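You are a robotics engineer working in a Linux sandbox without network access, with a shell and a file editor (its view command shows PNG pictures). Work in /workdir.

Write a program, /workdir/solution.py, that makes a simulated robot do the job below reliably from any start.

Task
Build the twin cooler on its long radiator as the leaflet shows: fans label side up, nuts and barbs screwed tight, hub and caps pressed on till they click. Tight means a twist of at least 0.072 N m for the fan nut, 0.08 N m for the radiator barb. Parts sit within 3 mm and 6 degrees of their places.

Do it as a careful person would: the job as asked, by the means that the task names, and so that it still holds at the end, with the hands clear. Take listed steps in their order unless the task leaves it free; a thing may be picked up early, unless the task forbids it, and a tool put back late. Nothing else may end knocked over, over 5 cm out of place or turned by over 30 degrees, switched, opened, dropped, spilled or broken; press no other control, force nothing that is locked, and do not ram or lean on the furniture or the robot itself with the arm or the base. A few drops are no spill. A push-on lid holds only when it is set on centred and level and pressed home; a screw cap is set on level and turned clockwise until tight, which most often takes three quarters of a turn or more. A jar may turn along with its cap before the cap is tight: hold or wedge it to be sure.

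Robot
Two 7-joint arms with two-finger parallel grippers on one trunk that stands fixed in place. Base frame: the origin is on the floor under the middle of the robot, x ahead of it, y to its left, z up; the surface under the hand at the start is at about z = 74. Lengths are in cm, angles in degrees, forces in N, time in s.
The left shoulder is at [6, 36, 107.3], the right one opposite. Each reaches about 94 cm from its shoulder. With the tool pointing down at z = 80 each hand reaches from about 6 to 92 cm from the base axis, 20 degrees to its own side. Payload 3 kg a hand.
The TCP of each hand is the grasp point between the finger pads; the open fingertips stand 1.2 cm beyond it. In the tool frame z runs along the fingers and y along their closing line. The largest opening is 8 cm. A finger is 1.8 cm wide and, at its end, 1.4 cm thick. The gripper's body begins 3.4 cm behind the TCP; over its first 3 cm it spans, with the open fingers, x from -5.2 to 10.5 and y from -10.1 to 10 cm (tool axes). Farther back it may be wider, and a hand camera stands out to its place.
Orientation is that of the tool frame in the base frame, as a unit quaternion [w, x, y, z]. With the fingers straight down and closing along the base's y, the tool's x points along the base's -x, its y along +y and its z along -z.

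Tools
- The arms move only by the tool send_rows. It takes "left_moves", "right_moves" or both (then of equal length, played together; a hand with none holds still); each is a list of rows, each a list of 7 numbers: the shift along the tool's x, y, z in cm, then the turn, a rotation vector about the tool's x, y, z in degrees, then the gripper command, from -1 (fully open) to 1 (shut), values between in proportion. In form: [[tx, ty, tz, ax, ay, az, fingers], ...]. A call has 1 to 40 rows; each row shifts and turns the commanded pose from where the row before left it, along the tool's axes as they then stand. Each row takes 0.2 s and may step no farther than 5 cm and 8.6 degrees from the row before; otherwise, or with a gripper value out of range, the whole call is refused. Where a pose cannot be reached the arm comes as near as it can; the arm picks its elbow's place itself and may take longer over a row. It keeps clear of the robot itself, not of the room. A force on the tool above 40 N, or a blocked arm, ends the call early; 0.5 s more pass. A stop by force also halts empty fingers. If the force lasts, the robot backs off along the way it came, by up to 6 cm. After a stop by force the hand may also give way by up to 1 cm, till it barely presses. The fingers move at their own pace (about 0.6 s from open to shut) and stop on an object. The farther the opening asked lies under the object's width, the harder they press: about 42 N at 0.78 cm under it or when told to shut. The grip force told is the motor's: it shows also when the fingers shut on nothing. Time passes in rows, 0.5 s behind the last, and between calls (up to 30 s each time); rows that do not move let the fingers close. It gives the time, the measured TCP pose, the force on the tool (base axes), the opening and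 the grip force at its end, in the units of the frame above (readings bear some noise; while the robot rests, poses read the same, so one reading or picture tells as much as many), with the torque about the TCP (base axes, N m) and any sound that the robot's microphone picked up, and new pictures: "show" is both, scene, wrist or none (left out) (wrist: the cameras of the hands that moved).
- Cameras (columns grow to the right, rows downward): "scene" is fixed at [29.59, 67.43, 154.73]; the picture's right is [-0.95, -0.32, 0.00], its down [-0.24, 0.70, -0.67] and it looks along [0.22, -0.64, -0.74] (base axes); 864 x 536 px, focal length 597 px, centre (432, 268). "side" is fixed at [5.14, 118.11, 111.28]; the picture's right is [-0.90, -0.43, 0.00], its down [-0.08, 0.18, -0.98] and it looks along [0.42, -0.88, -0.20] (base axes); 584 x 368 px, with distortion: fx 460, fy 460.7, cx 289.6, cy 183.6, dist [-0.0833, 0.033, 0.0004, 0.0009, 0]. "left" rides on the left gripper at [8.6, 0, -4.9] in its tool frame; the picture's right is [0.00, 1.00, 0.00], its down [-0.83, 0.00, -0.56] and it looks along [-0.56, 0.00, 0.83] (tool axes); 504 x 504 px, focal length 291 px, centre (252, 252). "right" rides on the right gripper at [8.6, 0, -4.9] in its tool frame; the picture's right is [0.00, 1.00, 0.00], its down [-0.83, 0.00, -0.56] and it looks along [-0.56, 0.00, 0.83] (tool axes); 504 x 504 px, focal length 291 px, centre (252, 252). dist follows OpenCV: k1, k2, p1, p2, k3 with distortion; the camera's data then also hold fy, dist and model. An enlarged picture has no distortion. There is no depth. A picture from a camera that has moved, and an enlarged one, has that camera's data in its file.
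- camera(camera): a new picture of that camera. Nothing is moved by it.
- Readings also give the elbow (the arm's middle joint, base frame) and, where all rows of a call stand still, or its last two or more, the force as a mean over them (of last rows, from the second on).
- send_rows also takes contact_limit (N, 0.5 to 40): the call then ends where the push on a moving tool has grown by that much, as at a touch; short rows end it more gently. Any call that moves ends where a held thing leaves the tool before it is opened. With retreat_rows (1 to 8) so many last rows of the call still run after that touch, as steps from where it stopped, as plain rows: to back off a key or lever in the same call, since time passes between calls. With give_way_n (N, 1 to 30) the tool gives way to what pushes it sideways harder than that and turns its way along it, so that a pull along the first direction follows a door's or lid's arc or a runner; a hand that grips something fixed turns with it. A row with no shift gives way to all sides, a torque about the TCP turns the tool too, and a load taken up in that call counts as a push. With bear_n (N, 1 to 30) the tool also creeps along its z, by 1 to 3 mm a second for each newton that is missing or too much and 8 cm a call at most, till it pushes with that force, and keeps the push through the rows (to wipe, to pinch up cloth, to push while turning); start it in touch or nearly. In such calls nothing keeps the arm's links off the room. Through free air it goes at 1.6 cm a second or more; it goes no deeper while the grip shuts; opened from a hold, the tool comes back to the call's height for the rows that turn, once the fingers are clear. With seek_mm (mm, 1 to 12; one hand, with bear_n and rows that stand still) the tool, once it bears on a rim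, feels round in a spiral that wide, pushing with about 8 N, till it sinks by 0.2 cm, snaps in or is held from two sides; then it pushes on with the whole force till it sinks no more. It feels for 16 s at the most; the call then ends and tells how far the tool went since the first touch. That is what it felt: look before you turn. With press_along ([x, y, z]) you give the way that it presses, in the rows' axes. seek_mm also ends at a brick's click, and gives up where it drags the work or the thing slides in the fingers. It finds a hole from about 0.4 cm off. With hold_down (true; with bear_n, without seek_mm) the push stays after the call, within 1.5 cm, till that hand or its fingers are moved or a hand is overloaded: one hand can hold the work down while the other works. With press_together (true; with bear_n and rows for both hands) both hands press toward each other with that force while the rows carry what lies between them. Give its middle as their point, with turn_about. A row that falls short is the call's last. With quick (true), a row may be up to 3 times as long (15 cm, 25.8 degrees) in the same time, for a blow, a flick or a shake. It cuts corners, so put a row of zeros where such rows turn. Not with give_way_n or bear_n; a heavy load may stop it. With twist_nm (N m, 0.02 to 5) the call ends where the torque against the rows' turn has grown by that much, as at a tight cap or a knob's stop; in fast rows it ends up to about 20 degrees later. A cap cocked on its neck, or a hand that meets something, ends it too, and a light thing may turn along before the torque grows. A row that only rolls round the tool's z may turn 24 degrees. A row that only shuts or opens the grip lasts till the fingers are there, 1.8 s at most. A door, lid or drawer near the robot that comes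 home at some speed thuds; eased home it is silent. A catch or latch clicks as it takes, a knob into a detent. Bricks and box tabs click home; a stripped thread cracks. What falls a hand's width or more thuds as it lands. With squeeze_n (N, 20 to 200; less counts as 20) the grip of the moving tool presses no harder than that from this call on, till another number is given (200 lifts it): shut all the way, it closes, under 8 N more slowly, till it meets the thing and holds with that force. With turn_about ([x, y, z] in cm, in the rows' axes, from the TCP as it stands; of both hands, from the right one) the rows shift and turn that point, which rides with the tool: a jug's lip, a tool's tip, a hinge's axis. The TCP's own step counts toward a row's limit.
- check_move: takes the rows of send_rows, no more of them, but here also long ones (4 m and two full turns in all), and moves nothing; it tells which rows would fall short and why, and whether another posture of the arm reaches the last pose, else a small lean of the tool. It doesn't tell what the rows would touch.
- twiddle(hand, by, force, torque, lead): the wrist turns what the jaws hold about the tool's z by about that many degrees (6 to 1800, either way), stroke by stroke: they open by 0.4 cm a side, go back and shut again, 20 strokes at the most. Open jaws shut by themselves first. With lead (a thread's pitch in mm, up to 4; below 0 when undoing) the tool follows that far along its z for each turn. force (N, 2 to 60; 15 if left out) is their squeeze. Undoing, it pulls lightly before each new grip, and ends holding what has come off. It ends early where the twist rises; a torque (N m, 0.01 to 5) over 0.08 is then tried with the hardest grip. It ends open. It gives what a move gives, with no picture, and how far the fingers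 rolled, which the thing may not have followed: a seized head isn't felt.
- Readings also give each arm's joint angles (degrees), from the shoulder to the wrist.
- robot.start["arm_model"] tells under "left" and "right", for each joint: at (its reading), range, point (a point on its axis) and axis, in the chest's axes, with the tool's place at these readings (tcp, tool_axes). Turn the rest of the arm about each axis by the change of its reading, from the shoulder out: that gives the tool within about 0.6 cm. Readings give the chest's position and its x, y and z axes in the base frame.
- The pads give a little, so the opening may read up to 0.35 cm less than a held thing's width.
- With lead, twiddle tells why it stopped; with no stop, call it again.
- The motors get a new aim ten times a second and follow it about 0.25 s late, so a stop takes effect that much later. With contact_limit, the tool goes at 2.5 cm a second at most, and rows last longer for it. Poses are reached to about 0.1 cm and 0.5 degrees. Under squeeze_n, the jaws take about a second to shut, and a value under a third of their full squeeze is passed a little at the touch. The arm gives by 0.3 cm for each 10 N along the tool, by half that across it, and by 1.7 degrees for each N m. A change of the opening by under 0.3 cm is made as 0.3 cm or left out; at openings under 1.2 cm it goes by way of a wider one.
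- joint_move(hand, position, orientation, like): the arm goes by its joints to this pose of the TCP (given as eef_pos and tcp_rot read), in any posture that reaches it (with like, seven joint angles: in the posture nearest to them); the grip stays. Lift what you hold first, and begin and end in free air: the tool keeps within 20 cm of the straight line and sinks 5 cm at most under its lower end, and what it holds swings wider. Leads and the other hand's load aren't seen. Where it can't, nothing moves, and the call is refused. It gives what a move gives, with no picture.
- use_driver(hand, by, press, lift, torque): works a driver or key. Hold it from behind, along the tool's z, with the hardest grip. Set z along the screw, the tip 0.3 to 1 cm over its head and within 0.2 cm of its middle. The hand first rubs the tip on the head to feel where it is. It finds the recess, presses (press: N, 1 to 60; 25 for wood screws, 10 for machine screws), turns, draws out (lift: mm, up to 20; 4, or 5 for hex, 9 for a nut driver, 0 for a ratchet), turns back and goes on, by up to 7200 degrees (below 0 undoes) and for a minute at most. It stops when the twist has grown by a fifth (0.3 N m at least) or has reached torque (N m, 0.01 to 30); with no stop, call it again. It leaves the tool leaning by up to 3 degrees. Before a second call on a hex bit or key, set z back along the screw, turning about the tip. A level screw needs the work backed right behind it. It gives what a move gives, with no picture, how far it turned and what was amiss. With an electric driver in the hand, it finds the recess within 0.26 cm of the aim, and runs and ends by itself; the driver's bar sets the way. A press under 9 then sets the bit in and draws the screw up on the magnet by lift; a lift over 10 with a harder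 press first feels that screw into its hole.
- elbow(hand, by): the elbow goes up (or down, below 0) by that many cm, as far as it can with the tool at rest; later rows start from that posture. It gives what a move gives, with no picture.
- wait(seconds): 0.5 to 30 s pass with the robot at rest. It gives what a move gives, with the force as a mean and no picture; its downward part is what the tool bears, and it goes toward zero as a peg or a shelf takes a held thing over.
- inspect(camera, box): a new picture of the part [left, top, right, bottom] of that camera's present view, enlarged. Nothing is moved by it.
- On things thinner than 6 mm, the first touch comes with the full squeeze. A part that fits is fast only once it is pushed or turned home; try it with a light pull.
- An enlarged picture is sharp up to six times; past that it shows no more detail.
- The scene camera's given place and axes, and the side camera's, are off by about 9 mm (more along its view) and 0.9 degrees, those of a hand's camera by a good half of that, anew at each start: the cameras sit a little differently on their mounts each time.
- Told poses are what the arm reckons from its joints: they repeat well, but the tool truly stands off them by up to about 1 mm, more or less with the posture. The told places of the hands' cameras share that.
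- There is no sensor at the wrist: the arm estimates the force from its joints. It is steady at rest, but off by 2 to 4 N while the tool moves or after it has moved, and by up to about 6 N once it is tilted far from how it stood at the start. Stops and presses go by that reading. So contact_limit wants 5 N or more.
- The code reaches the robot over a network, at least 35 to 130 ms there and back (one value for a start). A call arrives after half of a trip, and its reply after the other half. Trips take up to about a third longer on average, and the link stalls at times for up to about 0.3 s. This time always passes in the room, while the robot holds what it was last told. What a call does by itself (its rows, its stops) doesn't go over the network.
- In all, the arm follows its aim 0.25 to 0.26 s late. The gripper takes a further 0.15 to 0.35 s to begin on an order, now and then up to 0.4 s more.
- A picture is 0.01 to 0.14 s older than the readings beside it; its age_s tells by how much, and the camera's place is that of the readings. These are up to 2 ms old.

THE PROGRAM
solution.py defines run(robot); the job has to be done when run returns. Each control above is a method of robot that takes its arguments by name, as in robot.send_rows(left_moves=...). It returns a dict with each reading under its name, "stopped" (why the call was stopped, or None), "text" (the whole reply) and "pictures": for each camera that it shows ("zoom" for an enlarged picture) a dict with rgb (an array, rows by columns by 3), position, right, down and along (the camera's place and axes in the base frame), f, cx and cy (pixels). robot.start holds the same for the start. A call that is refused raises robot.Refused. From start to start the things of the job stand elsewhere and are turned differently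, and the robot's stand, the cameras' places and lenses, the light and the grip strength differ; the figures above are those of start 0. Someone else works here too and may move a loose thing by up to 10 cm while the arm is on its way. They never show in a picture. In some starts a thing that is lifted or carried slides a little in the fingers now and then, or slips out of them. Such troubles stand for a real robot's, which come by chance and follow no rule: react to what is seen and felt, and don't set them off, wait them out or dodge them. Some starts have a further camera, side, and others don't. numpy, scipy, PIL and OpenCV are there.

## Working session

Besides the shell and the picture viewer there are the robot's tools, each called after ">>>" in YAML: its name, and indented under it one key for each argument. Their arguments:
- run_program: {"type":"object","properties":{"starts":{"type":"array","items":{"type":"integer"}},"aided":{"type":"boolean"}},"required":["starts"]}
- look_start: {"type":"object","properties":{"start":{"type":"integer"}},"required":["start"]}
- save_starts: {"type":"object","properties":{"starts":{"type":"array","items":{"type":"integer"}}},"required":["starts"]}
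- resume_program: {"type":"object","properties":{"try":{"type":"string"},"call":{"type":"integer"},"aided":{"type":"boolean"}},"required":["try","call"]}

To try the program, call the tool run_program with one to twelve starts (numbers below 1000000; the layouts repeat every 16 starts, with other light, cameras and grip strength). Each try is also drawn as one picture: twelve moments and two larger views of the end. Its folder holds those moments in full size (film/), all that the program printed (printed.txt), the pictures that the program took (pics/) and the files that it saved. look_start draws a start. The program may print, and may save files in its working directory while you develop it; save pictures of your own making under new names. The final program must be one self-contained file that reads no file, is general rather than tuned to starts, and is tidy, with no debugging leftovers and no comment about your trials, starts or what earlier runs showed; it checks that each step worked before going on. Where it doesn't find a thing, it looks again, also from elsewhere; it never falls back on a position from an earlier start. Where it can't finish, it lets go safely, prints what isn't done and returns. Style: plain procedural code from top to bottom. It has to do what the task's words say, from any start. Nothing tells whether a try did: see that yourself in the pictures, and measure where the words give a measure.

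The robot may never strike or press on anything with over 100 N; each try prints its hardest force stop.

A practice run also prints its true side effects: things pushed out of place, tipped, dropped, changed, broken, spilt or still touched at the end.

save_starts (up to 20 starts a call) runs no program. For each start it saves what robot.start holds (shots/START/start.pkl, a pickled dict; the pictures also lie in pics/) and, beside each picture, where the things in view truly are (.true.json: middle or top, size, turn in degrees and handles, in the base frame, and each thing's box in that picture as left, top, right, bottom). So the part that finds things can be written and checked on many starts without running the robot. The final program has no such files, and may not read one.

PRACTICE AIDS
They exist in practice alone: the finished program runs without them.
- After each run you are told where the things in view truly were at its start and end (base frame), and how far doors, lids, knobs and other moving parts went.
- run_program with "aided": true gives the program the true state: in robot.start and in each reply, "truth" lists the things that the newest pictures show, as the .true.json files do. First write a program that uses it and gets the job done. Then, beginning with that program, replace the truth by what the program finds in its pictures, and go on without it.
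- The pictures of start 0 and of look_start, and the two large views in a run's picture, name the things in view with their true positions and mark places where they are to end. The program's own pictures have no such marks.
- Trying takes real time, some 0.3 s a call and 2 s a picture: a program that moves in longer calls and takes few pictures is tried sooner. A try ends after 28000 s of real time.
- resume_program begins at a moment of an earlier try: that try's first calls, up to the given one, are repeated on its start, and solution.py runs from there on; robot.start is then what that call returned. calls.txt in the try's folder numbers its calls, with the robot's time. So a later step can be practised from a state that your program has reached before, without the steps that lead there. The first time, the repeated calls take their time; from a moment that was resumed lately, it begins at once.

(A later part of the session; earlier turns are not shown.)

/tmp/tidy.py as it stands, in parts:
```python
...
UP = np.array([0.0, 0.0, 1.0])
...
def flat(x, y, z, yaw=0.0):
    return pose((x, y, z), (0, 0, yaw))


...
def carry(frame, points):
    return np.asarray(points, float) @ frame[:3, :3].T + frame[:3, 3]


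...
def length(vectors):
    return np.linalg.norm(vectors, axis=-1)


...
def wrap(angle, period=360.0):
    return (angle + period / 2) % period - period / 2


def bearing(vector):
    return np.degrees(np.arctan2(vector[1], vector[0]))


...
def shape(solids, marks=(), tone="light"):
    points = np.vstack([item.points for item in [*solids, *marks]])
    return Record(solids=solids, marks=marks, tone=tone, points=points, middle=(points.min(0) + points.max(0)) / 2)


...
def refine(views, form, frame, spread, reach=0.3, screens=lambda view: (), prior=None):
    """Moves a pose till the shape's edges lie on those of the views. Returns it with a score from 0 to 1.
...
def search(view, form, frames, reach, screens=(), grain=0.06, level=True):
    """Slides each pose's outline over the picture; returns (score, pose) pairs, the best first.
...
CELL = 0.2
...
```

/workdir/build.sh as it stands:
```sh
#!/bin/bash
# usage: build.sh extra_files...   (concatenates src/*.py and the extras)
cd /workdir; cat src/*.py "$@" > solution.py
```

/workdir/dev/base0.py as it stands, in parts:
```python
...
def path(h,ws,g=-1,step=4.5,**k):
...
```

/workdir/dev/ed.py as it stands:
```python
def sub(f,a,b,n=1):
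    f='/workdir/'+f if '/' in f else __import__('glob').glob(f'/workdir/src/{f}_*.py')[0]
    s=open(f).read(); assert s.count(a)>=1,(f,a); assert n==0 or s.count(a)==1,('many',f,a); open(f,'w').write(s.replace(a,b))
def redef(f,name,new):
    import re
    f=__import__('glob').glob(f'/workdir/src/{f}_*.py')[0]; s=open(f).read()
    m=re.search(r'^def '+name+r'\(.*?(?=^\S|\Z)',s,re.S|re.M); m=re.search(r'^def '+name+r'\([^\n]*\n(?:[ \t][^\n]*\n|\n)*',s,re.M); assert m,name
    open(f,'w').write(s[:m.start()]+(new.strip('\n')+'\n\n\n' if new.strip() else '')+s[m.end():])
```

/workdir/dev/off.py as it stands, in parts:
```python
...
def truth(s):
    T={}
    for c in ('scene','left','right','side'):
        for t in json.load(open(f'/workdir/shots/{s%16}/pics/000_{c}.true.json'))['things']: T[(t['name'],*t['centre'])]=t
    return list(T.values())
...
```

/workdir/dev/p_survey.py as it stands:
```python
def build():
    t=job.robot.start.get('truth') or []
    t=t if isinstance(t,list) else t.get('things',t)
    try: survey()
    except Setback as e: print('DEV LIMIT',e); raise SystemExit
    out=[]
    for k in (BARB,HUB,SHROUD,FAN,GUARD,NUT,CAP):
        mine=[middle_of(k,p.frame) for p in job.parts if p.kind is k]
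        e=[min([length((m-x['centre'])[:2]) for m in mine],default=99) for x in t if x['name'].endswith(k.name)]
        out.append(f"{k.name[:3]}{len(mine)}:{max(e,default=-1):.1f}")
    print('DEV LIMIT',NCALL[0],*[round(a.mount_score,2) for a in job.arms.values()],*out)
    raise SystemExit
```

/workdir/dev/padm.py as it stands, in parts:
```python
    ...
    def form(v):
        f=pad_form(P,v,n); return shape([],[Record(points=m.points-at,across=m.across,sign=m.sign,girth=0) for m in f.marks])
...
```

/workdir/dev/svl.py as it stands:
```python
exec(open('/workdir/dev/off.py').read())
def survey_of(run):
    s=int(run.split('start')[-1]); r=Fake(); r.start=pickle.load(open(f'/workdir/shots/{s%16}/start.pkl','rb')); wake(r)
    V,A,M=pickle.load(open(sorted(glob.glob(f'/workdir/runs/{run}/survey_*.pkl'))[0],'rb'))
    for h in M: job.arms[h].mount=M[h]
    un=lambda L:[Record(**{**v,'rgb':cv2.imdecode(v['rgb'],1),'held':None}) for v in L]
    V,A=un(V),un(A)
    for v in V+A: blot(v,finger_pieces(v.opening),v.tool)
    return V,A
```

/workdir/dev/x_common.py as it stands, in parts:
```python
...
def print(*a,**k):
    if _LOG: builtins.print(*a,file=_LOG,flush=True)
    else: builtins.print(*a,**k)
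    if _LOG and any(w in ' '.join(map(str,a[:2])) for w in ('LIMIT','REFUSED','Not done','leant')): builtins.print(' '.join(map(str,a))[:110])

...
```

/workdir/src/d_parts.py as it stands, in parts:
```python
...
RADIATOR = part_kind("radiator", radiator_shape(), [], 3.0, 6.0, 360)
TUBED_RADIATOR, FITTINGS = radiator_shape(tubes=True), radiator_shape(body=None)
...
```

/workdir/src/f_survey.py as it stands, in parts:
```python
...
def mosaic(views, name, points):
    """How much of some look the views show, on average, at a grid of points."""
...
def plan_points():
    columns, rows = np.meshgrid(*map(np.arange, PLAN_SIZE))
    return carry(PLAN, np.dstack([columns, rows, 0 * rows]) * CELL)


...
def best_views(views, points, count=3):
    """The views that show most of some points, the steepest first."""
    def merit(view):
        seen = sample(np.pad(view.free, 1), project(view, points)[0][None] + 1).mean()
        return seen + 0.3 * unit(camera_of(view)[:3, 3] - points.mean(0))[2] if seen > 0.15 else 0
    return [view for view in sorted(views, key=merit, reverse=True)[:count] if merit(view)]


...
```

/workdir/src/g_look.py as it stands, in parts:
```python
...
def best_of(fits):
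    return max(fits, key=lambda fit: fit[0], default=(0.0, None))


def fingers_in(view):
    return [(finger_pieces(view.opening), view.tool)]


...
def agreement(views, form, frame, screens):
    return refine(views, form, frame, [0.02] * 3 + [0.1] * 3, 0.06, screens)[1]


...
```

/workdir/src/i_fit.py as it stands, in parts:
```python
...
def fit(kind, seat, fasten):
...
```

View /workdir/pics/a.png

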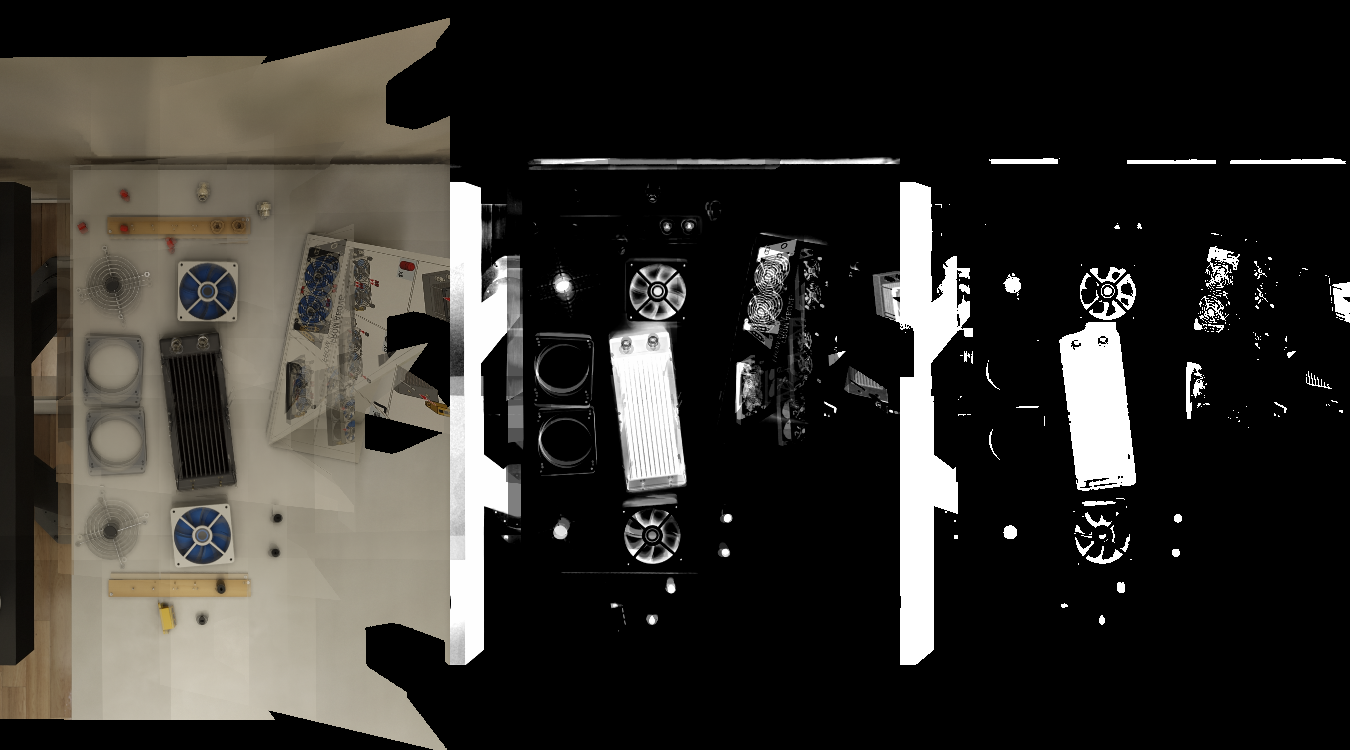

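```bash
cd /workdir; python3 - <<'E'
exec(open('/workdir/dev/ed.py').read())
redef('f','first_sight_of_radiator','''def black_bars(views):
    """Rough poses, either way round, of the three black patches that are most like the radiator in size and shape."""
    points, yaws = plan_points()[::2, ::2], range(0, 180, 3)
    black, offsets = mosaic(views, "black", points + 2.2 * UP), np.mgrid[-50:51, -50:51][::-1].transpose(1, 2, 0) * 2 * CELL
    responses = []
    for yaw in yaws:
        outside = (np.abs(offsets @ flat(0, 0, 0, yaw)[:2, :2]) - (15.2, 6)).max(-1)
        bar, border = outside < 0, (outside > 0.5) & (outside < 3)
        responses.append(cv2.filter2D(black, -1, bar / bar.sum() - border / border.sum()))
    best = np.max(responses, 0)
    for _ in range(3):
        spot = np.unravel_index(best.argmax(), best.shape)
        yield flat(*points[spot], yaws[np.argmax([response[spot] for response in responses])])
        best[length(points - points[spot]) < 8] = -1


def first_sight_of_radiator(views):
    """The score and pose of the bare radiator, the largest black thing on the table."""
    fits = []
    for rough in black_bars(views):
        near = best_views(views, carry(rough, RADIATOR.form.points), 8)
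        for view, flip in product(near[:6], (0, 180)):
            turned = [rough @ flat(0, 0, 0, flip + turn) for turn in range(-7, 8)]
            for _, guess in search(view, RADIATOR.form, turned, 3.5, fingers_in(view), 0.15)[:1]:
                frame, score = refine(near, RADIATOR.form, guess, [1, 1, 0.03, 0.05, 0.05, 3], 0.5, fingers_in)
                fits.append((score + agreement(near, FITTINGS, frame, fingers_in), frame))
        if best_of(fits)[0] > 0.7:
            break
    trace("radiator fits", np.array([fit[0] for fit in fits]))
    return best_of(fits)
''')
E
cat > dev/t_bars.py <<'E'
exec(open('/workdir/dev/svl.py').read())
import os
trace=lambda *a,**k:None
for d in sorted(glob.glob('/workdir/runs/037_*')+glob.glob('/workdir/runs/030_*')+glob.glob('/workdir/runs/027_*'))[int(sys.argv[1])::2]:
    run=os.path.basename(d); V,A=survey_of(run); s=int(run.split('start')[-1])
    T=[t for t in truth(s) if 'long' in t['name']][0]; t0=time.time()
    B=list(black_bars(V)); t1=time.time()-t0; sc,f=first_sight_of_radiator(V)
    print(run,(B[0][:2,3]-T['centre'][:2]).round(1),round(wrap(bearing(B[0][:3,0])-T['yaw'],180)),round(sc,2),(carry(f,(0.6,0,0))[:2]-T['centre'][:2]).round(1),round(wrap(bearing(f[:3,0])-T['yaw'])),round(t1,1),flush=True)
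E
export OMP_NUM_THREADS=1 OPENBLAS_NUM_THREADS=1; python3 dev/t_bars.py 0 > /tmp/a & python3 dev/t_bars.py 1 > /tmp/b; wait; cat /tmp/a /tmp/b
```

```text
027_start144 [-0.1 -0.2] -1 0.95 [0.1 0. ] 0 1.2
027_start147 [ 0.2 -0.6] 1 1.01 [ 0. -0.] 0 1.2
027_start149 [-0.2 -0. ] 2 0.92 [-0.1 -0. ] 0 1.1
027_start151 [0.2 0. ] 0 0.87 [0.2 0.1] 0 1.2
027_start154 [ 0.1 -0.1] -1 1.01 [ 0.  -0.1] 0 1.1
027_start158 [-0.2 -0.2] 1 1.18 [-0.  0.] 0 1.1
030_start160 [-0.1 -0.2] -1 1.05 [0.1 0. ] 0 1.1
030_start162 [-0.1 -0.3] 0 1.07 [-0.  0.] 0 1.1
030_start166 [-37.   37.1] 0 0.91 [ 0.  -0.1] 0 1.1
030_start168 [ 0.1 -0.1] 0 0.96 [0.  0.1] 0 1.1
030_start170 [ 0.1 -0.5] -1 1.14 [ 0.  -0.1] 0 1.1
030_start173 [ 0.1 -0.2] 1 0.93 [0.  0.1] 0 1.1
037_start176 [ 0.3 -0.2] -1 1.1 [ 0.2 -0. ] 0 0.9
037_start178 [ 0.3 -0.3] 0 1.06 [0.1 0.1] 0 1.0
037_start180 [-0.3 -0.5] 0 0.86 [-0.  -0.1] 0 1.1
037_start182 [-37.   36.7] 0 1.02 [-0.   0.1] 0 1.0
037_start184 [ 0.1 -0.1] 0 0.99 [0.2 0.1] 0 1.0
037_start187 [ 0.  -0.2] 0 1.08 [0. 0.] 0 1.1
027_start146 [-0.1 -0.3] 0 0.93 [-0.1  0. ] 0 1.2
027_start148 [ 0.1 -0.1] 0 0.96 [0.  0.1] 0 1.1
027_start150 [-0.2 -0.9] 0 1.05 [-0. -0.] 0 1.1
027_start152 [ 0.1 -0.5] 0 1.06 [ 0.2 -0.1] 0 1.2
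027_start155 [ 0.  -0.2] 0 0.83 [-0.   0.1] 1 1.1
027_start159 [ 0.  -0.2] 1 1.03 [ 0.1 -0. ] 0 1.1
030_start161 [-0.4  0.6] 1 0.62 [-0.   0.1] 0 1.1
030_start165 [ 0.2 -0. ] 2 0.9 [0.2 0. ] 0 1.1
030_start167 [-0.2  0.4] 0 0.86 [0.2 0.1] -1 1.1
030_start169 [-0.4 -0.2] 0 0.84 [0. 0.] 0 1.0
030_start172 [-0.1  0.3] 1 1.04 [0.  0.2] 0 1.1
030_start174 [-0.2 -0.2] 1 0.8 [0.1 0.1] 0 1.1
037_start177 [-0.4  0.2] 1 0.83 [0. 0.] 0 1.1
037_start179 [ 0.2 -0.6] 1 1.12 [ 0.1 -0. ] 0 1.1
037_start181 [ 0.2 -0. ] 2 1.0 [0.1 0.1] 0 1.1
037_start183 [-0.2  0. ] 0 0.73 [0.1 0.2] 0 1.1
037_start185 [ 0.  -0.2] 0 1.13 [0.  0.1] 0 1.1
037_start191 [ 0.  -0.2] 1 0.91 [0. 0.] 0 1.1
```

```bash
cd /workdir; ./build.sh dev/x_common.py dev/p_survey.py
```

```text
(no output)
```

>>> run_program:
  starts: [186,188,189,190,195,199,201,202,203,204,205,206]
  aided: true

```text
start 186: the program ran to its end; ended at 42 s after 56 calls; force stops 0; side effects: none; picture: runs/038_start186/film.png
truly, at the start (base frame, cm): long radiator middle [57.3, -3.3, 77.7], turned -95.0 degrees; fan shroud middle [38.5, 2.8, 74.5], turned -86.0 degrees; radiator fan middle [59.4, 22.0, 75.2], turned 32.0 degrees; finger guard middle [37.6, 19.8, 74.7], turned 165.0 degrees; fan shroud middle [37.4, -12.6, 74.5], turned -81.0 degrees; radiator fan middle [59.2, -28.7, 75.2], turned -113.0 degrees; finger guard middle [37.8, -27.6, 74.7], turned -89.0 degrees; radiator barb middle [70.8, -31.1, 75.0], turned -173.0 degrees; radiator barb middle [73.0, -41.2, 75.0], turned 92.0 degrees; fan hub middle [43.4, 38.7, 74.8], turned 87.0 degrees; fan nut middle [32.1, 35.9, 74.8], turned -96.0 degrees; fan nut middle [47.8, 25.4, 74.8], turned 45.0 degrees; fan nut middle [35.3,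 31.0, 74.8], turned -85.0 degrees; fan nut middle [61.9, 33.5, 75.2], turned 41.0 degrees; stud cap middle [41.6, -47.6, 74.6], turned -137.0 degrees; stud cap middle [53.9, -45.0, 74.6], turned 113.0 degrees
truly, at the end (base frame, cm): long radiator middle [57.3, -3.3, 77.7], turned -95.0 degrees; fan shroud middle [38.5, 2.8, 74.5], turned -86.0 degrees; radiator fan middle [59.4, 22.0, 75.2], turned 32.0 degrees; finger guard middle [37.6, 19.8, 74.7], turned 165.0 degrees; fan shroud middle [37.4, -12.6, 74.5], turned -81.0 degrees; radiator fan middle [59.2, -28.7, 75.2], turned -113.0 degrees; finger guard middle [37.8, -27.6, 74.7], turned -89.0 degrees; radiator barb middle [70.8, -31.1, 75.0], turned -173.0 degrees; radiator barb middle [73.0, -41.2, 75.0], turned 92.0 degrees; fan hub middle [43.4, 38.7, 74.8], turned 87.0 degrees; fan nut middle [32.1, 35.9, 74.8], turned -96.0 degrees; fan nut middle [47.8, 25.4, 74.8], turned 45.0 degrees; fan nut middle [35.3, 31.0, 74.8], turned -85.0 degrees; fan nut middle [61.9, 33.5, 75.2], turned 41.0 degrees; stud cap middle [41.6, -47.6, 74.6], turned -137.0 degrees; stud cap middle [53.9, -45.0, 74.6], turned 113.0 degrees
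DEV LIMIT 56 0.85 0.91 bar2:0.4 hub1:0.1 shr2:0.2 fan2:0.2 gua2:0.1 nut4:0.1 cap4:0.1

start 188: the program ran to its end; ended at 46 s after 63 calls; force stops 0; side effects: none; picture: runs/038_start188/film.png
truly, at the start (base frame, cm): long radiator middle [61.1, -23.3, 77.7], turned -88.0 degrees; fan shroud middle [42.8, -13.1, 74.5], turned -88.0 degrees; radiator fan middle [61.7, 1.3, 75.2], turned -90.0 degrees; finger guard middle [45.1, 2.1, 74.7], turned -75.0 degrees; fan shroud middle [42.8, -30.6, 74.5], turned -158.0 degrees; radiator fan middle [60.5, -48.5, 75.2], turned -94.0 degrees; finger guard middle [44.2, -47.6, 74.7], turned -90.0 degrees; radiator barb middle [66.6, -63.2, 75.0], turned 3.0 degrees; radiator barb middle [52.0, -66.9, 75.0], turned 106.0 degrees; fan hub middle [64.1, 19.1, 74.8], turned 148.0 degrees; fan nut middle [36.6, 17.9, 74.8], turned 60.0 degrees; fan nut middle [34.4, 2.5, 74.8], turned -6.0 degrees; fan nut middle [42.4, 18.4, 74.8], turned 176.0 degrees; fan nut middle [36.8, 13.2, 74.8], turned -170.0 degrees; stud cap middle [35.2, -45.0, 74.6], turned -174.0 degrees; stud cap middle [78.2, -61.6, 74.6], turned 160.0 degrees
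truly, at the end (base frame, cm): long radiator middle [61.1, -23.3, 77.7], turned -88.0 degrees; fan shroud middle [42.8, -13.1, 74.5], turned -88.0 degrees; radiator fan middle [61.7, 1.3, 75.2], turned -90.0 degrees; finger guard middle [45.1, 2.1, 74.7], turned -75.0 degrees; fan shroud middle [42.8, -30.6, 74.5], turned -158.0 degrees; radiator fan middle [60.5, -48.5, 75.2], turned -94.0 degrees; finger guard middle [44.2, -47.6, 74.7], turned -90.0 degrees; radiator barb middle [66.6, -63.2, 75.0], turned 3.0 degrees; radiator barb middle [52.0, -66.9, 75.0], turned 106.0 degrees; fan hub middle [64.1, 19.1, 74.8], turned 148.0 degrees; fan nut middle [36.6, 17.9, 74.8], turned 60.0 degrees; fan nut middle [34.4, 2.5, 74.8], turned -6.0 degrees; fan nut middle [42.4, 18.4, 74.8], turned 176.0 degrees; fan nut middle [36.8, 13.2, 74.8], turned -170.0 degrees; stud cap middle [35.2, -45.0, 74.6], turned -174.0 degrees; stud cap middle [78.2, -61.6, 74.6], turned 160.0 degrees
DEV LIMIT 63 0.86 0.88 bar2:0.7 hub1:0.0 shr2:0.2 fan2:0.2 gua2:0.1 nut4:0.1 cap4:0.2

start 189: the program ran to its end; ended at 39 s after 55 calls; force stops 0; side effects: none; picture: runs/038_start189/film.png
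truly, at the start (base frame, cm): long radiator middle [63.7, -2.8, 77.7], turned -94.0 degrees; fan shroud middle [45.8, 3.7, 74.5], turned -89.0 degrees; radiator fan middle [67.2, 21.5, 75.2], turned -176.0 degrees; finger guard middle [45.1, 20.4, 74.7], turned 123.0 degrees; fan shroud middle [45.6, -12.4, 74.5], turned -96.0 degrees; radiator fan middle [60.6, -28.3, 75.2], turned -92.0 degrees; finger guard middle [42.7, -28.4, 74.7], turned 164.0 degrees; radiator barb middle [80.1, -40.2, 75.0], turned -2.0 degrees; radiator barb middle [57.3, -43.0, 75.0], turned -13.0 degrees; fan hub middle [54.9, 36.8, 75.0], turned 90.0 degrees; fan nut middle [58.0, 26.0, 74.8], turned -101.0 degrees; fan nut middle [38.9, 36.1, 74.8], turned 115.0 degrees; fan nut middle [80.1, 34.2, 74.8], turned -34.0 degrees; fan nut middle [79.0, 30.2, 74.8], turned -21.0 degrees; stud cap middle [79.8, -28.4, 74.6], turned -73.0 degrees; stud cap middle [90.2, -25.1, 74.6], turned 107.0 degrees
truly, at the end (base frame, cm): long radiator middle [63.7, -2.8, 77.7], turned -94.0 degrees; fan shroud middle [45.8, 3.7, 74.5], turned -89.0 degrees; radiator fan middle [67.2, 21.5, 75.2], turned -176.0 degrees; finger guard middle [45.1, 20.4, 74.7], turned 123.0 degrees; fan shroud middle [45.6, -12.4, 74.5], turned -96.0 degrees; radiator fan middle [60.6, -28.3, 75.2], turned -92.0 degrees; finger guard middle [42.7, -28.4, 74.7], turned 164.0 degrees; radiator barb middle [80.1, -40.2, 75.0], turned -2.0 degrees; radiator barb middle [57.3, -43.0, 75.0], turned -13.0 degrees; fan hub middle [54.9, 36.8, 75.0], turned 90.0 degrees; fan nut middle [58.0, 26.0, 74.8], turned -101.0 degrees; fan nut middle [38.9, 36.1, 74.8], turned 115.0 degrees; fan nut middle [80.1, 34.2, 74.8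], turned -34.0 degrees; fan nut middle [79.0, 30.2, 74.8], turned -21.0 degrees; stud cap middle [79.8, -28.4, 74.6], turned -73.0 degrees; stud cap middle [90.2, -25.1, 74.6], turned 107.0 degrees
DEV LIMIT 55 0.82 0.91 bar2:0.2 hub1:0.1 shr2:0.1 fan2:0.1 gua2:0.1 nut4:0.3 cap4:0.2

start 190: the program ran to its end; ended at 38 s after 54 calls; force stops 0; side effects: none; picture: runs/038_start190/film.png
truly, at the start (base frame, cm): long radiator middle [63.2, -12.0, 77.7], turned -100.0 degrees; fan shroud middle [45.0, -4.1, 74.5], turned -96.0 degrees; radiator fan middle [64.3, 13.3, 75.2], turned -89.0 degrees; finger guard middle [46.2, 10.7, 74.7], turned -88.0 degrees; fan shroud middle [42.0, -20.0, 74.5], turned -88.0 degrees; radiator fan middle [60.2, -39.3, 75.2], turned -98.0 degrees; finger guard middle [43.8, -37.2, 74.7], turned -83.0 degrees; radiator barb middle [60.6, -56.7, 75.0], turned 165.0 degrees; radiator barb middle [41.8, -56.1, 75.0], turned -18.0 degrees; fan hub middle [80.6, 18.8, 74.8], turned -173.0 degrees; fan nut middle [53.5, 24.5, 75.2], turned 44.0 degrees; fan nut middle [73.4, 24.9, 74.8], turned -18.0 degrees; fan nut middle [73.6, 15.3, 74.8], turned -107.0 degrees; fan nut middle [36.9, 10.7, 74.8], turned 68.0 degrees; stud cap middle [73.9, -47.6, 74.6], turned 137.0 degrees; stud cap middle [51.5, -53.4, 74.6], turned 0.0 degrees
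truly, at the end (base frame, cm): long radiator middle [63.2, -12.0, 77.7], turned -100.0 degrees; fan shroud middle [45.0, -4.1, 74.5], turned -96.0 degrees; radiator fan middle [64.3, 13.3, 75.2], turned -89.0 degrees; finger guard middle [46.2, 10.7, 74.7], turned -88.0 degrees; fan shroud middle [42.0, -20.0, 74.5], turned -88.0 degrees; radiator fan middle [60.2, -39.3, 75.2], turned -98.0 degrees; finger guard middle [43.8, -37.2, 74.7], turned -83.0 degrees; radiator barb middle [60.6, -56.7, 75.0], turned 165.0 degrees; radiator barb middle [41.8, -56.1, 75.0], turned -18.0 degrees; fan hub middle [80.6, 18.8, 74.8], turned -173.0 degrees; fan nut middle [53.5, 24.5, 75.2], turned 44.0 degrees; fan nut middle [73.4, 24.9, 74.8], turned -18.0 degrees; fan nut middle [73.6, 15.3, 74.8], turned -107.0 degrees; fan nut middle [36.9, 10.7, 74.8], turned 68.0 degrees; stud cap middle [73.9, -47.6, 74.6], turned 137.0 degrees; stud cap middle [51.5, -53.4, 74.6], turned 0.0 degrees
DEV LIMIT 54 0.89 0.88 bar2:0.1 hub1:0.1 shr2:0.1 fan2:0.1 gua2:0.1 nut4:0.2 cap4:0.1

start 195: the program ran to its end; ended at 44 s after 57 calls; force stops 0; side effects: none; picture: runs/038_start195/film.png
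truly, at the start (base frame, cm): long radiator middle [54.4, -2.8, 77.7], turned -97.0 degrees; fan shroud middle [37.5, 3.2, 74.5], turned -93.0 degrees; radiator fan middle [55.2, 22.0, 75.2], turned -95.0 degrees; finger guard middle [36.5, 21.4, 74.7], turned -63.0 degrees; fan shroud middle [36.9, -11.1, 74.5], turned -87.0 degrees; radiator fan middle [56.4, -26.8, 75.2], turned -179.0 degrees; finger guard middle [37.1, -28.0, 74.7], turned 32.0 degrees; radiator barb middle [55.7, -47.4, 75.0], turned 6.0 degrees; radiator barb middle [68.3, -43.4, 75.0], turned 85.0 degrees; fan hub middle [47.9, 39.0, 74.8], turned 99.0 degrees; fan nut middle [70.6, 18.5, 74.8], turned -6.0 degrees; fan nut middle [70.1, 25.6, 74.8], turned -179.0 degrees; fan nut middle [59.0, 32.9, 75.2], turned -83.0 degrees; fan nut middle [55.2, 39.4, 74.8], turned -138.0 degrees; stud cap middle [39.6, -39.4, 75.0], turned 12.0 degrees; stud cap middle [39.6, -46.7, 74.6], turned 33.0 degrees
truly, at the end (base frame, cm): long radiator middle [54.4, -2.8, 77.7], turned -97.0 degrees; fan shroud middle [37.5, 3.2, 74.5], turned -93.0 degrees; radiator fan middle [55.2, 22.0, 75.2], turned -95.0 degrees; finger guard middle [36.5, 21.4, 74.7], turned -63.0 degrees; fan shroud middle [36.9, -11.1, 74.5], turned -87.0 degrees; radiator fan middle [56.4, -26.8, 75.2], turned -179.0 degrees; finger guard middle [37.1, -28.0, 74.7], turned 32.0 degrees; radiator barb middle [55.7, -47.4, 75.0], turned 6.0 degrees; radiator barb middle [68.3, -43.4, 75.0], turned 85.0 degrees; fan hub middle [47.9, 39.0, 74.8], turned 99.0 degrees; fan nut middle [70.6, 18.5, 74.8], turned -6.0 degrees; fan nut middle [70.1, 25.6, 74.8], turned -179.0 degrees; fan nut middle [59.0, 32.9, 75.2], turned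 -83.0 degrees; fan nut middle [55.2, 39.4, 74.8], turned -138.0 degrees; stud cap middle [39.6, -39.4, 75.0], turned 12.0 degrees; stud cap middle [39.6, -46.7, 74.6], turned 33.0 degrees
DEV LIMIT 57 0.83 0.86 bar2:0.3 hub1:0.2 shr2:0.2 fan2:0.2 gua2:0.2 nut4:0.2 cap4:0.1

start 199: the program ran to its end; ended at 43 s after 54 calls; force stops 0; side effects: none; picture: runs/038_start199/film.png
truly, at the start (base frame, cm): long radiator middle [65.6, -20.6, 77.7], turned -90.0 degrees; fan shroud middle [48.3, -11.3, 74.5], turned -92.0 degrees; radiator fan middle [69.7, 3.3, 75.2], turned 171.0 degrees; finger guard middle [47.2, 4.0, 74.7], turned -6.0 degrees; fan shroud middle [47.6, -25.5, 74.5], turned -90.0 degrees; radiator fan middle [88.7, -56.0, 75.2], turned 109.0 degrees; finger guard middle [50.4, -45.1, 74.7], turned -113.0 degrees; radiator barb middle [48.7, -63.7, 75.0], turned -127.0 degrees; radiator barb middle [43.6, -58.9, 75.0], turned 159.0 degrees; fan hub middle [89.2, 15.7, 74.8], turned -172.0 degrees; fan nut middle [57.6, 18.8, 75.2], turned 82.0 degrees; fan nut middle [77.1, 24.2, 74.8], turned 152.0 degrees; fan nut middle [77.4, 13.0, 74.8], turned -121.0 degrees; fan nut middle [50.8, 23.4, 74.8], turned -134.0 degrees; stud cap middle [53.9, -60.1, 74.6], turned -15.0 degrees; stud cap middle [77.2, -31.1, 74.6], turned -159.0 degrees
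truly, at the end (base frame, cm): long radiator middle [65.6, -20.6, 77.7], turned -90.0 degrees; fan shroud middle [48.3, -11.3, 74.5], turned -92.0 degrees; radiator fan middle [69.7, 3.3, 75.2], turned 171.0 degrees; finger guard middle [47.2, 4.0, 74.7], turned -6.0 degrees; fan shroud middle [47.6, -25.5, 74.5], turned -90.0 degrees; radiator fan middle [88.7, -56.0, 75.2], turned 109.0 degrees; finger guard middle [50.4, -45.1, 74.7], turned -113.0 degrees; radiator barb middle [48.7, -63.7, 75.0], turned -127.0 degrees; radiator barb middle [43.6, -58.9, 75.0], turned 159.0 degrees; fan hub middle [89.2, 15.7, 74.8], turned -172.0 degrees; fan nut middle [57.6, 18.8, 75.2], turned 82.0 degrees; fan nut middle [77.1, 24.2, 74.8], turned 152.0 degrees; fan nut middle [77.4, 13.0, 74.8], turned -121.0 degrees; fan nut middle [50.8, 23.4, 74.8], turned -134.0 degrees; stud cap middle [53.9, -60.1, 74.6], turned -15.0 degrees; stud cap middle [77.2, -31.1, 74.6], turned -159.0 degrees
DEV LIMIT 54 0.9 0.83 bar2:0.7 hub1:0.1 shr2:0.2 fan2:0.1 gua2:0.1 nut4:0.2 cap4:0.2

start 201: the program ran to its end; ended at 40 s after 56 calls; force stops 0; side effects: none; picture: runs/038_start201/film.png
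truly, at the start (base frame, cm): long radiator middle [70.6, -3.2, 77.7], turned 84.0 degrees; fan shroud middle [49.8, 4.0, 74.5], turned -92.0 degrees; radiator fan middle [69.6, 21.5, 75.2], turned -18.0 degrees; finger guard middle [48.0, 18.5, 74.7], turned -92.0 degrees; fan shroud middle [49.6, -11.8, 74.5], turned -19.0 degrees; radiator fan middle [88.0, -33.9, 75.2], turned -103.0 degrees; finger guard middle [48.0, -29.7, 74.7], turned 29.0 degrees; radiator barb middle [66.4, -23.3, 75.0], turned -139.0 degrees; radiator barb middle [55.5, -48.0, 75.0], turned -26.0 degrees; fan hub middle [76.0, 39.4, 74.8], turned 95.0 degrees; fan nut middle [51.9, 27.7, 74.8], turned -114.0 degrees; fan nut middle [67.6, 38.5, 74.8], turned 102.0 degrees; fan nut middle [59.1, 11.1, 74.8], turned -140.0 degrees; fan nut middle [59.4, 28.1, 74.8], turned 161.0 degrees; stud cap middle [76.3, -48.9, 74.6], turned 179.0 degrees; stud cap middle [81.5, -22.0, 74.6], turned -78.0 degrees
truly, at the end (base frame, cm): long radiator middle [70.6, -3.2, 77.7], turned 84.0 degrees; fan shroud middle [49.8, 4.0, 74.5], turned -92.0 degrees; radiator fan middle [69.6, 21.5, 75.2], turned -18.0 degrees; finger guard middle [48.0, 18.5, 74.7], turned -92.0 degrees; fan shroud middle [49.6, -11.8, 74.5], turned -19.0 degrees; radiator fan middle [88.0, -33.9, 75.2], turned -103.0 degrees; finger guard middle [48.0, -29.7, 74.7], turned 29.0 degrees; radiator barb middle [66.4, -23.3, 75.0], turned -139.0 degrees; radiator barb middle [55.5, -48.0, 75.0], turned -26.0 degrees; fan hub middle [76.0, 39.4, 74.8], turned 95.0 degrees; fan nut middle [51.9, 27.7, 74.8], turned -114.0 degrees; fan nut middle [67.6, 38.5, 74.8], turned 102.0 degrees; fan nut middle [59.1, 11.1, 74.8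], turned -140.0 degrees; fan nut middle [59.4, 28.1, 74.8], turned 161.0 degrees; stud cap middle [76.3, -48.9, 74.6], turned 179.0 degrees; stud cap middle [81.5, -22.0, 74.6], turned -78.0 degrees
DEV LIMIT 56 0.84 0.91 bar2:0.6 hub1:0.1 shr2:0.1 fan2:0.2 gua2:0.1 nut4:0.1 cap4:0.2

start 202: the program ran to its end; ended at 44 s after 55 calls; force stops 0; side effects: none; picture: runs/038_start202/film.png
truly, at the start (base frame, cm): long radiator middle [57.3, -3.3, 77.7], turned -95.0 degrees; fan shroud middle [38.5, 2.8, 74.5], turned -86.0 degrees; radiator fan middle [59.4, 22.0, 75.2], turned 32.0 degrees; finger guard middle [37.6, 19.8, 74.7], turned 165.0 degrees; fan shroud middle [37.4, -12.6, 74.5], turned -81.0 degrees; radiator fan middle [59.2, -28.7, 75.2], turned -113.0 degrees; finger guard middle [37.8, -27.6, 74.7], turned -89.0 degrees; radiator barb middle [70.8, -31.1, 75.0], turned -173.0 degrees; radiator barb middle [73.0, -41.2, 75.0], turned 92.0 degrees; fan hub middle [43.4, 38.7, 74.8], turned 87.0 degrees; fan nut middle [32.1, 35.9, 74.8], turned -96.0 degrees; fan nut middle [47.8, 25.4, 74.8], turned 45.0 degrees; fan nut middle [35.3, 31.0, 74.8], turned -85.0 degrees; fan nut middle [61.9, 33.5, 75.2], turned 41.0 degrees; stud cap middle [41.6, -47.6, 74.6], turned -137.0 degrees; stud cap middle [53.9, -45.0, 74.6], turned 113.0 degrees
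truly, at the end (base frame, cm): long radiator middle [57.3, -3.3, 77.7], turned -95.0 degrees; fan shroud middle [38.5, 2.8, 74.5], turned -86.0 degrees; radiator fan middle [59.4, 22.0, 75.2], turned 32.0 degrees; finger guard middle [37.6, 19.8, 74.7], turned 165.0 degrees; fan shroud middle [37.4, -12.6, 74.5], turned -81.0 degrees; radiator fan middle [59.2, -28.7, 75.2], turned -113.0 degrees; finger guard middle [37.8, -27.6, 74.7], turned -89.0 degrees; radiator barb middle [70.8, -31.1, 75.0], turned -173.0 degrees; radiator barb middle [73.0, -41.2, 75.0], turned 92.0 degrees; fan hub middle [43.4, 38.7, 74.8], turned 87.0 degrees; fan nut middle [32.1, 35.9, 74.8], turned -96.0 degrees; fan nut middle [47.8, 25.4, 74.8], turned 45.0 degrees; fan nut middle [35.3, 31.0, 74.8], turned -85.0 degrees; fan nut middle [61.9, 33.5, 75.2], turned 41.0 degrees; stud cap middle [41.6, -47.6, 74.6], turned -137.0 degrees; stud cap middle [53.9, -45.0, 74.6], turned 113.0 degrees
DEV LIMIT 55 0.85 0.91 bar2:0.1 hub1:0.1 shr2:0.2 fan2:0.2 gua2:0.2 nut4:0.1 cap4:0.2

start 203: the program ran to its end; ended at 42 s after 55 calls; force stops 0; side effects: none; picture: runs/038_start203/film.png
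truly, at the start (base frame, cm): long radiator middle [64.6, -2.4, 77.7], turned -93.0 degrees; fan shroud middle [48.8, 6.2, 74.5], turned 5.0 degrees; radiator fan middle [64.1, 21.7, 75.2], turned -83.0 degrees; finger guard middle [48.2, 21.5, 74.7], turned -79.0 degrees; fan shroud middle [49.8, -11.5, 74.5], turned -86.0 degrees; radiator fan middle [67.1, -27.7, 75.2], turned -86.0 degrees; finger guard middle [50.8, -28.3, 74.7], turned 159.0 degrees; radiator barb middle [56.6, -40.3, 75.4], turned -147.0 degrees; radiator barb middle [81.3, -40.7, 75.0], turned 28.0 degrees; fan hub middle [77.0, 13.3, 74.8], turned 3.0 degrees; fan nut middle [44.1, 32.1, 74.8], turned 93.0 degrees; fan nut middle [74.3, 20.3, 74.8], turned -179.0 degrees; fan nut middle [72.8, 38.4, 74.8], turned 15.0 degrees; fan nut middle [75.6, 27.6, 74.8], turned -150.0 degrees; stud cap middle [60.7, -50.0, 74.6], turned -58.0 degrees; stud cap middle [52.2, -40.6, 75.0], turned 94.0 degrees
truly, at the end (base frame, cm): long radiator middle [64.6, -2.4, 77.7], turned -93.0 degrees; fan shroud middle [48.8, 6.2, 74.5], turned 5.0 degrees; radiator fan middle [64.1, 21.7, 75.2], turned -83.0 degrees; finger guard middle [48.2, 21.5, 74.7], turned -79.0 degrees; fan shroud middle [49.8, -11.5, 74.5], turned -86.0 degrees; radiator fan middle [67.1, -27.7, 75.2], turned -86.0 degrees; finger guard middle [50.8, -28.3, 74.7], turned 159.0 degrees; radiator barb middle [56.6, -40.3, 75.4], turned -147.0 degrees; radiator barb middle [81.3, -40.7, 75.0], turned 28.0 degrees; fan hub middle [77.0, 13.3, 74.8], turned 3.0 degrees; fan nut middle [44.1, 32.1, 74.8], turned 93.0 degrees; fan nut middle [74.3, 20.3, 74.8], turned -179.0 degrees; fan nut middle [72.8, 38.4, 74.8], turned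 15.0 degrees; fan nut middle [75.6, 27.6, 74.8], turned -150.0 degrees; stud cap middle [60.7, -50.0, 74.6], turned -58.0 degrees; stud cap middle [52.2, -40.6, 75.0], turned 94.0 degrees
DEV LIMIT 55 0.81 0.89 bar2:0.4 hub1:0.1 shr2:0.1 fan2:0.1 gua2:0.1 nut4:0.2 cap4:0.2

start 204: the program ran to its end; ended at 43 s after 54 calls; force stops 0; side effects: none; picture: runs/038_start204/film.png
truly, at the start (base frame, cm): long radiator middle [61.1, -23.3, 77.7], turned -88.0 degrees; fan shroud middle [42.8, -13.1, 74.5], turned -88.0 degrees; radiator fan middle [61.7, 1.3, 75.2], turned -90.0 degrees; finger guard middle [45.1, 2.1, 74.7], turned -75.0 degrees; fan shroud middle [42.8, -30.6, 74.5], turned -158.0 degrees; radiator fan middle [60.5, -48.5, 75.2], turned -94.0 degrees; finger guard middle [44.2, -47.6, 74.7], turned -90.0 degrees; radiator barb middle [66.6, -63.2, 75.0], turned 3.0 degrees; radiator barb middle [52.0, -66.9, 75.0], turned 106.0 degrees; fan hub middle [64.1, 19.1, 74.8], turned 148.0 degrees; fan nut middle [36.6, 17.9, 74.8], turned 60.0 degrees; fan nut middle [34.4, 2.5, 74.8], turned -6.0 degrees; fan nut middle [42.4, 18.4, 74.8], turned 176.0 degrees; fan nut middle [36.8, 13.2, 74.8], turned -170.0 degrees; stud cap middle [35.2, -45.0, 74.6], turned -174.0 degrees; stud cap middle [78.2, -61.6, 74.6], turned 160.0 degrees
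truly, at the end (base frame, cm): long radiator middle [61.1, -23.3, 77.7], turned -88.0 degrees; fan shroud middle [42.8, -13.1, 74.5], turned -88.0 degrees; radiator fan middle [61.7, 1.3, 75.2], turned -90.0 degrees; finger guard middle [45.1, 2.1, 74.7], turned -75.0 degrees; fan shroud middle [42.8, -30.6, 74.5], turned -158.0 degrees; radiator fan middle [60.5, -48.5, 75.2], turned -94.0 degrees; finger guard middle [44.2, -47.6, 74.7], turned -90.0 degrees; radiator barb middle [66.6, -63.2, 75.0], turned 3.0 degrees; radiator barb middle [52.0, -66.9, 75.0], turned 106.0 degrees; fan hub middle [64.1, 19.1, 74.8], turned 148.0 degrees; fan nut middle [36.6, 17.9, 74.8], turned 60.0 degrees; fan nut middle [34.4, 2.5, 74.8], turned -6.0 degrees; fan nut middle [42.4, 18.4, 74.8], turned 176.0 degrees; fan nut middle [36.8, 13.2, 74.8], turned -170.0 degrees; stud cap middle [35.2, -45.0, 74.6], turned -174.0 degrees; stud cap middle [78.2, -61.6, 74.6], turned 160.0 degrees
DEV LIMIT 54 0.89 0.82 bar2:0.5 hub1:0.1 shr2:0.2 fan2:0.1 gua2:0.1 nut4:0.1 cap4:0.1

start 205: the program ran to its end; ended at 40 s after 55 calls; force stops 0; side effects: none; picture: runs/038_start205/film.png
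truly, at the start (base frame, cm): long radiator middle [63.7, -2.8, 77.7], turned -94.0 degrees; fan shroud middle [45.8, 3.7, 74.5], turned -89.0 degrees; radiator fan middle [67.2, 21.5, 75.2], turned -176.0 degrees; finger guard middle [45.1, 20.4, 74.7], turned 123.0 degrees; fan shroud middle [45.6, -12.4, 74.5], turned -96.0 degrees; radiator fan middle [60.6, -28.3, 75.2], turned -92.0 degrees; finger guard middle [42.7, -28.4, 74.7], turned 164.0 degrees; radiator barb middle [80.2, -40.2, 75.0], turned -2.0 degrees; radiator barb middle [57.4, -42.9, 75.0], turned -13.0 degrees; fan hub middle [54.9, 36.8, 75.0], turned 90.0 degrees; fan nut middle [58.0, 26.0, 74.8], turned -101.0 degrees; fan nut middle [38.9, 36.1, 74.8], turned 115.0 degrees; fan nut middle [80.1, 34.2, 74.8], turned -34.0 degrees; fan nut middle [79.0, 30.2, 74.8], turned -21.0 degrees; stud cap middle [79.8, -28.4, 74.6], turned -73.0 degrees; stud cap middle [90.2, -25.1, 74.6], turned 108.0 degrees
truly, at the end (base frame, cm): long radiator middle [63.7, -2.8, 77.7], turned -94.0 degrees; fan shroud middle [45.8, 3.7, 74.5], turned -89.0 degrees; radiator fan middle [67.2, 21.5, 75.2], turned -176.0 degrees; finger guard middle [45.1, 20.4, 74.7], turned 123.0 degrees; fan shroud middle [45.6, -12.4, 74.5], turned -96.0 degrees; radiator fan middle [60.6, -28.3, 75.2], turned -92.0 degrees; finger guard middle [42.7, -28.4, 74.7], turned 164.0 degrees; radiator barb middle [80.2, -40.2, 75.0], turned -2.0 degrees; radiator barb middle [57.4, -42.9, 75.0], turned -13.0 degrees; fan hub middle [54.9, 36.8, 75.0], turned 90.0 degrees; fan nut middle [58.0, 26.0, 74.8], turned -101.0 degrees; fan nut middle [38.9, 36.1, 74.8], turned 115.0 degrees; fan nut middle [80.1, 34.2, 74.8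], turned -34.0 degrees; fan nut middle [79.0, 30.2, 74.8], turned -21.0 degrees; stud cap middle [79.8, -28.4, 74.6], turned -73.0 degrees; stud cap middle [90.2, -25.1, 74.6], turned 108.0 degrees
DEV LIMIT 55 0.83 0.89 bar2:0.4 hub1:0.1 shr2:0.0 fan2:0.2 gua2:0.1 nut4:0.2 cap4:0.1

start 206: the program ran to its end; ended at 39 s after 54 calls; force stops 0; side effects: none; picture: runs/038_start206/film.png
truly, at the start (base frame, cm): long radiator middle [63.2, -12.0, 77.7], turned -100.0 degrees; fan shroud middle [45.0, -4.1, 74.5], turned -96.0 degrees; radiator fan middle [64.3, 13.3, 75.2], turned -89.0 degrees; finger guard middle [46.2, 10.7, 74.7], turned -88.0 degrees; fan shroud middle [42.0, -20.0, 74.5], turned -88.0 degrees; radiator fan middle [60.2, -39.3, 75.2], turned -98.0 degrees; finger guard middle [43.8, -37.2, 74.7], turned -83.0 degrees; radiator barb middle [60.6, -56.7, 75.0], turned 165.0 degrees; radiator barb middle [41.8, -56.1, 75.0], turned -18.0 degrees; fan hub middle [80.6, 18.8, 74.8], turned -173.0 degrees; fan nut middle [53.5, 24.5, 75.2], turned 44.0 degrees; fan nut middle [73.4, 24.9, 74.8], turned -18.0 degrees; fan nut middle [73.6, 15.3, 74.8], turned -107.0 degrees; fan nut middle [36.9, 10.7, 74.8], turned 68.0 degrees; stud cap middle [73.9, -47.6, 74.6], turned 137.0 degrees; stud cap middle [51.5, -53.4, 74.6], turned 0.0 degrees
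truly, at the end (base frame, cm): long radiator middle [63.2, -12.0, 77.7], turned -100.0 degrees; fan shroud middle [45.0, -4.1, 74.5], turned -96.0 degrees; radiator fan middle [64.3, 13.3, 75.2], turned -89.0 degrees; finger guard middle [46.2, 10.7, 74.7], turned -88.0 degrees; fan shroud middle [42.0, -20.0, 74.5], turned -88.0 degrees; radiator fan middle [60.2, -39.3, 75.2], turned -98.0 degrees; finger guard middle [43.8, -37.2, 74.7], turned -83.0 degrees; radiator barb middle [60.6, -56.7, 75.0], turned 165.0 degrees; radiator barb middle [41.8, -56.1, 75.0], turned -18.0 degrees; fan hub middle [80.6, 18.8, 74.8], turned -173.0 degrees; fan nut middle [53.5, 24.5, 75.2], turned 44.0 degrees; fan nut middle [73.4, 24.9, 74.8], turned -18.0 degrees; fan nut middle [73.6, 15.3, 74.8], turned -107.0 degrees; fan nut middle [36.9, 10.7, 74.8], turned 68.0 degrees; stud cap middle [73.9, -47.6, 74.6], turned 137.0 degrees; stud cap middle [51.5, -53.4, 74.6], turned 0.0 degrees
DEV LIMIT 54 0.86 0.88 bar2:0.2 hub1:0.0 shr2:0.2 fan2:0.1 gua2:0.2 nut4:0.2 cap4:0.2
```

```bash
cd /workdir; cat dev/e1.py; ./build.sh dev/x_common.py dev/e1.py; python3 -m py_compile solution.py && echo ok; rm -rf src_run039; cp -r src src_run039; df -h /workdir | tail -1
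```

```text
LIMIT[:]=[2300,16]
ok
/dev/vda        252G   14G   68G  17% /
```

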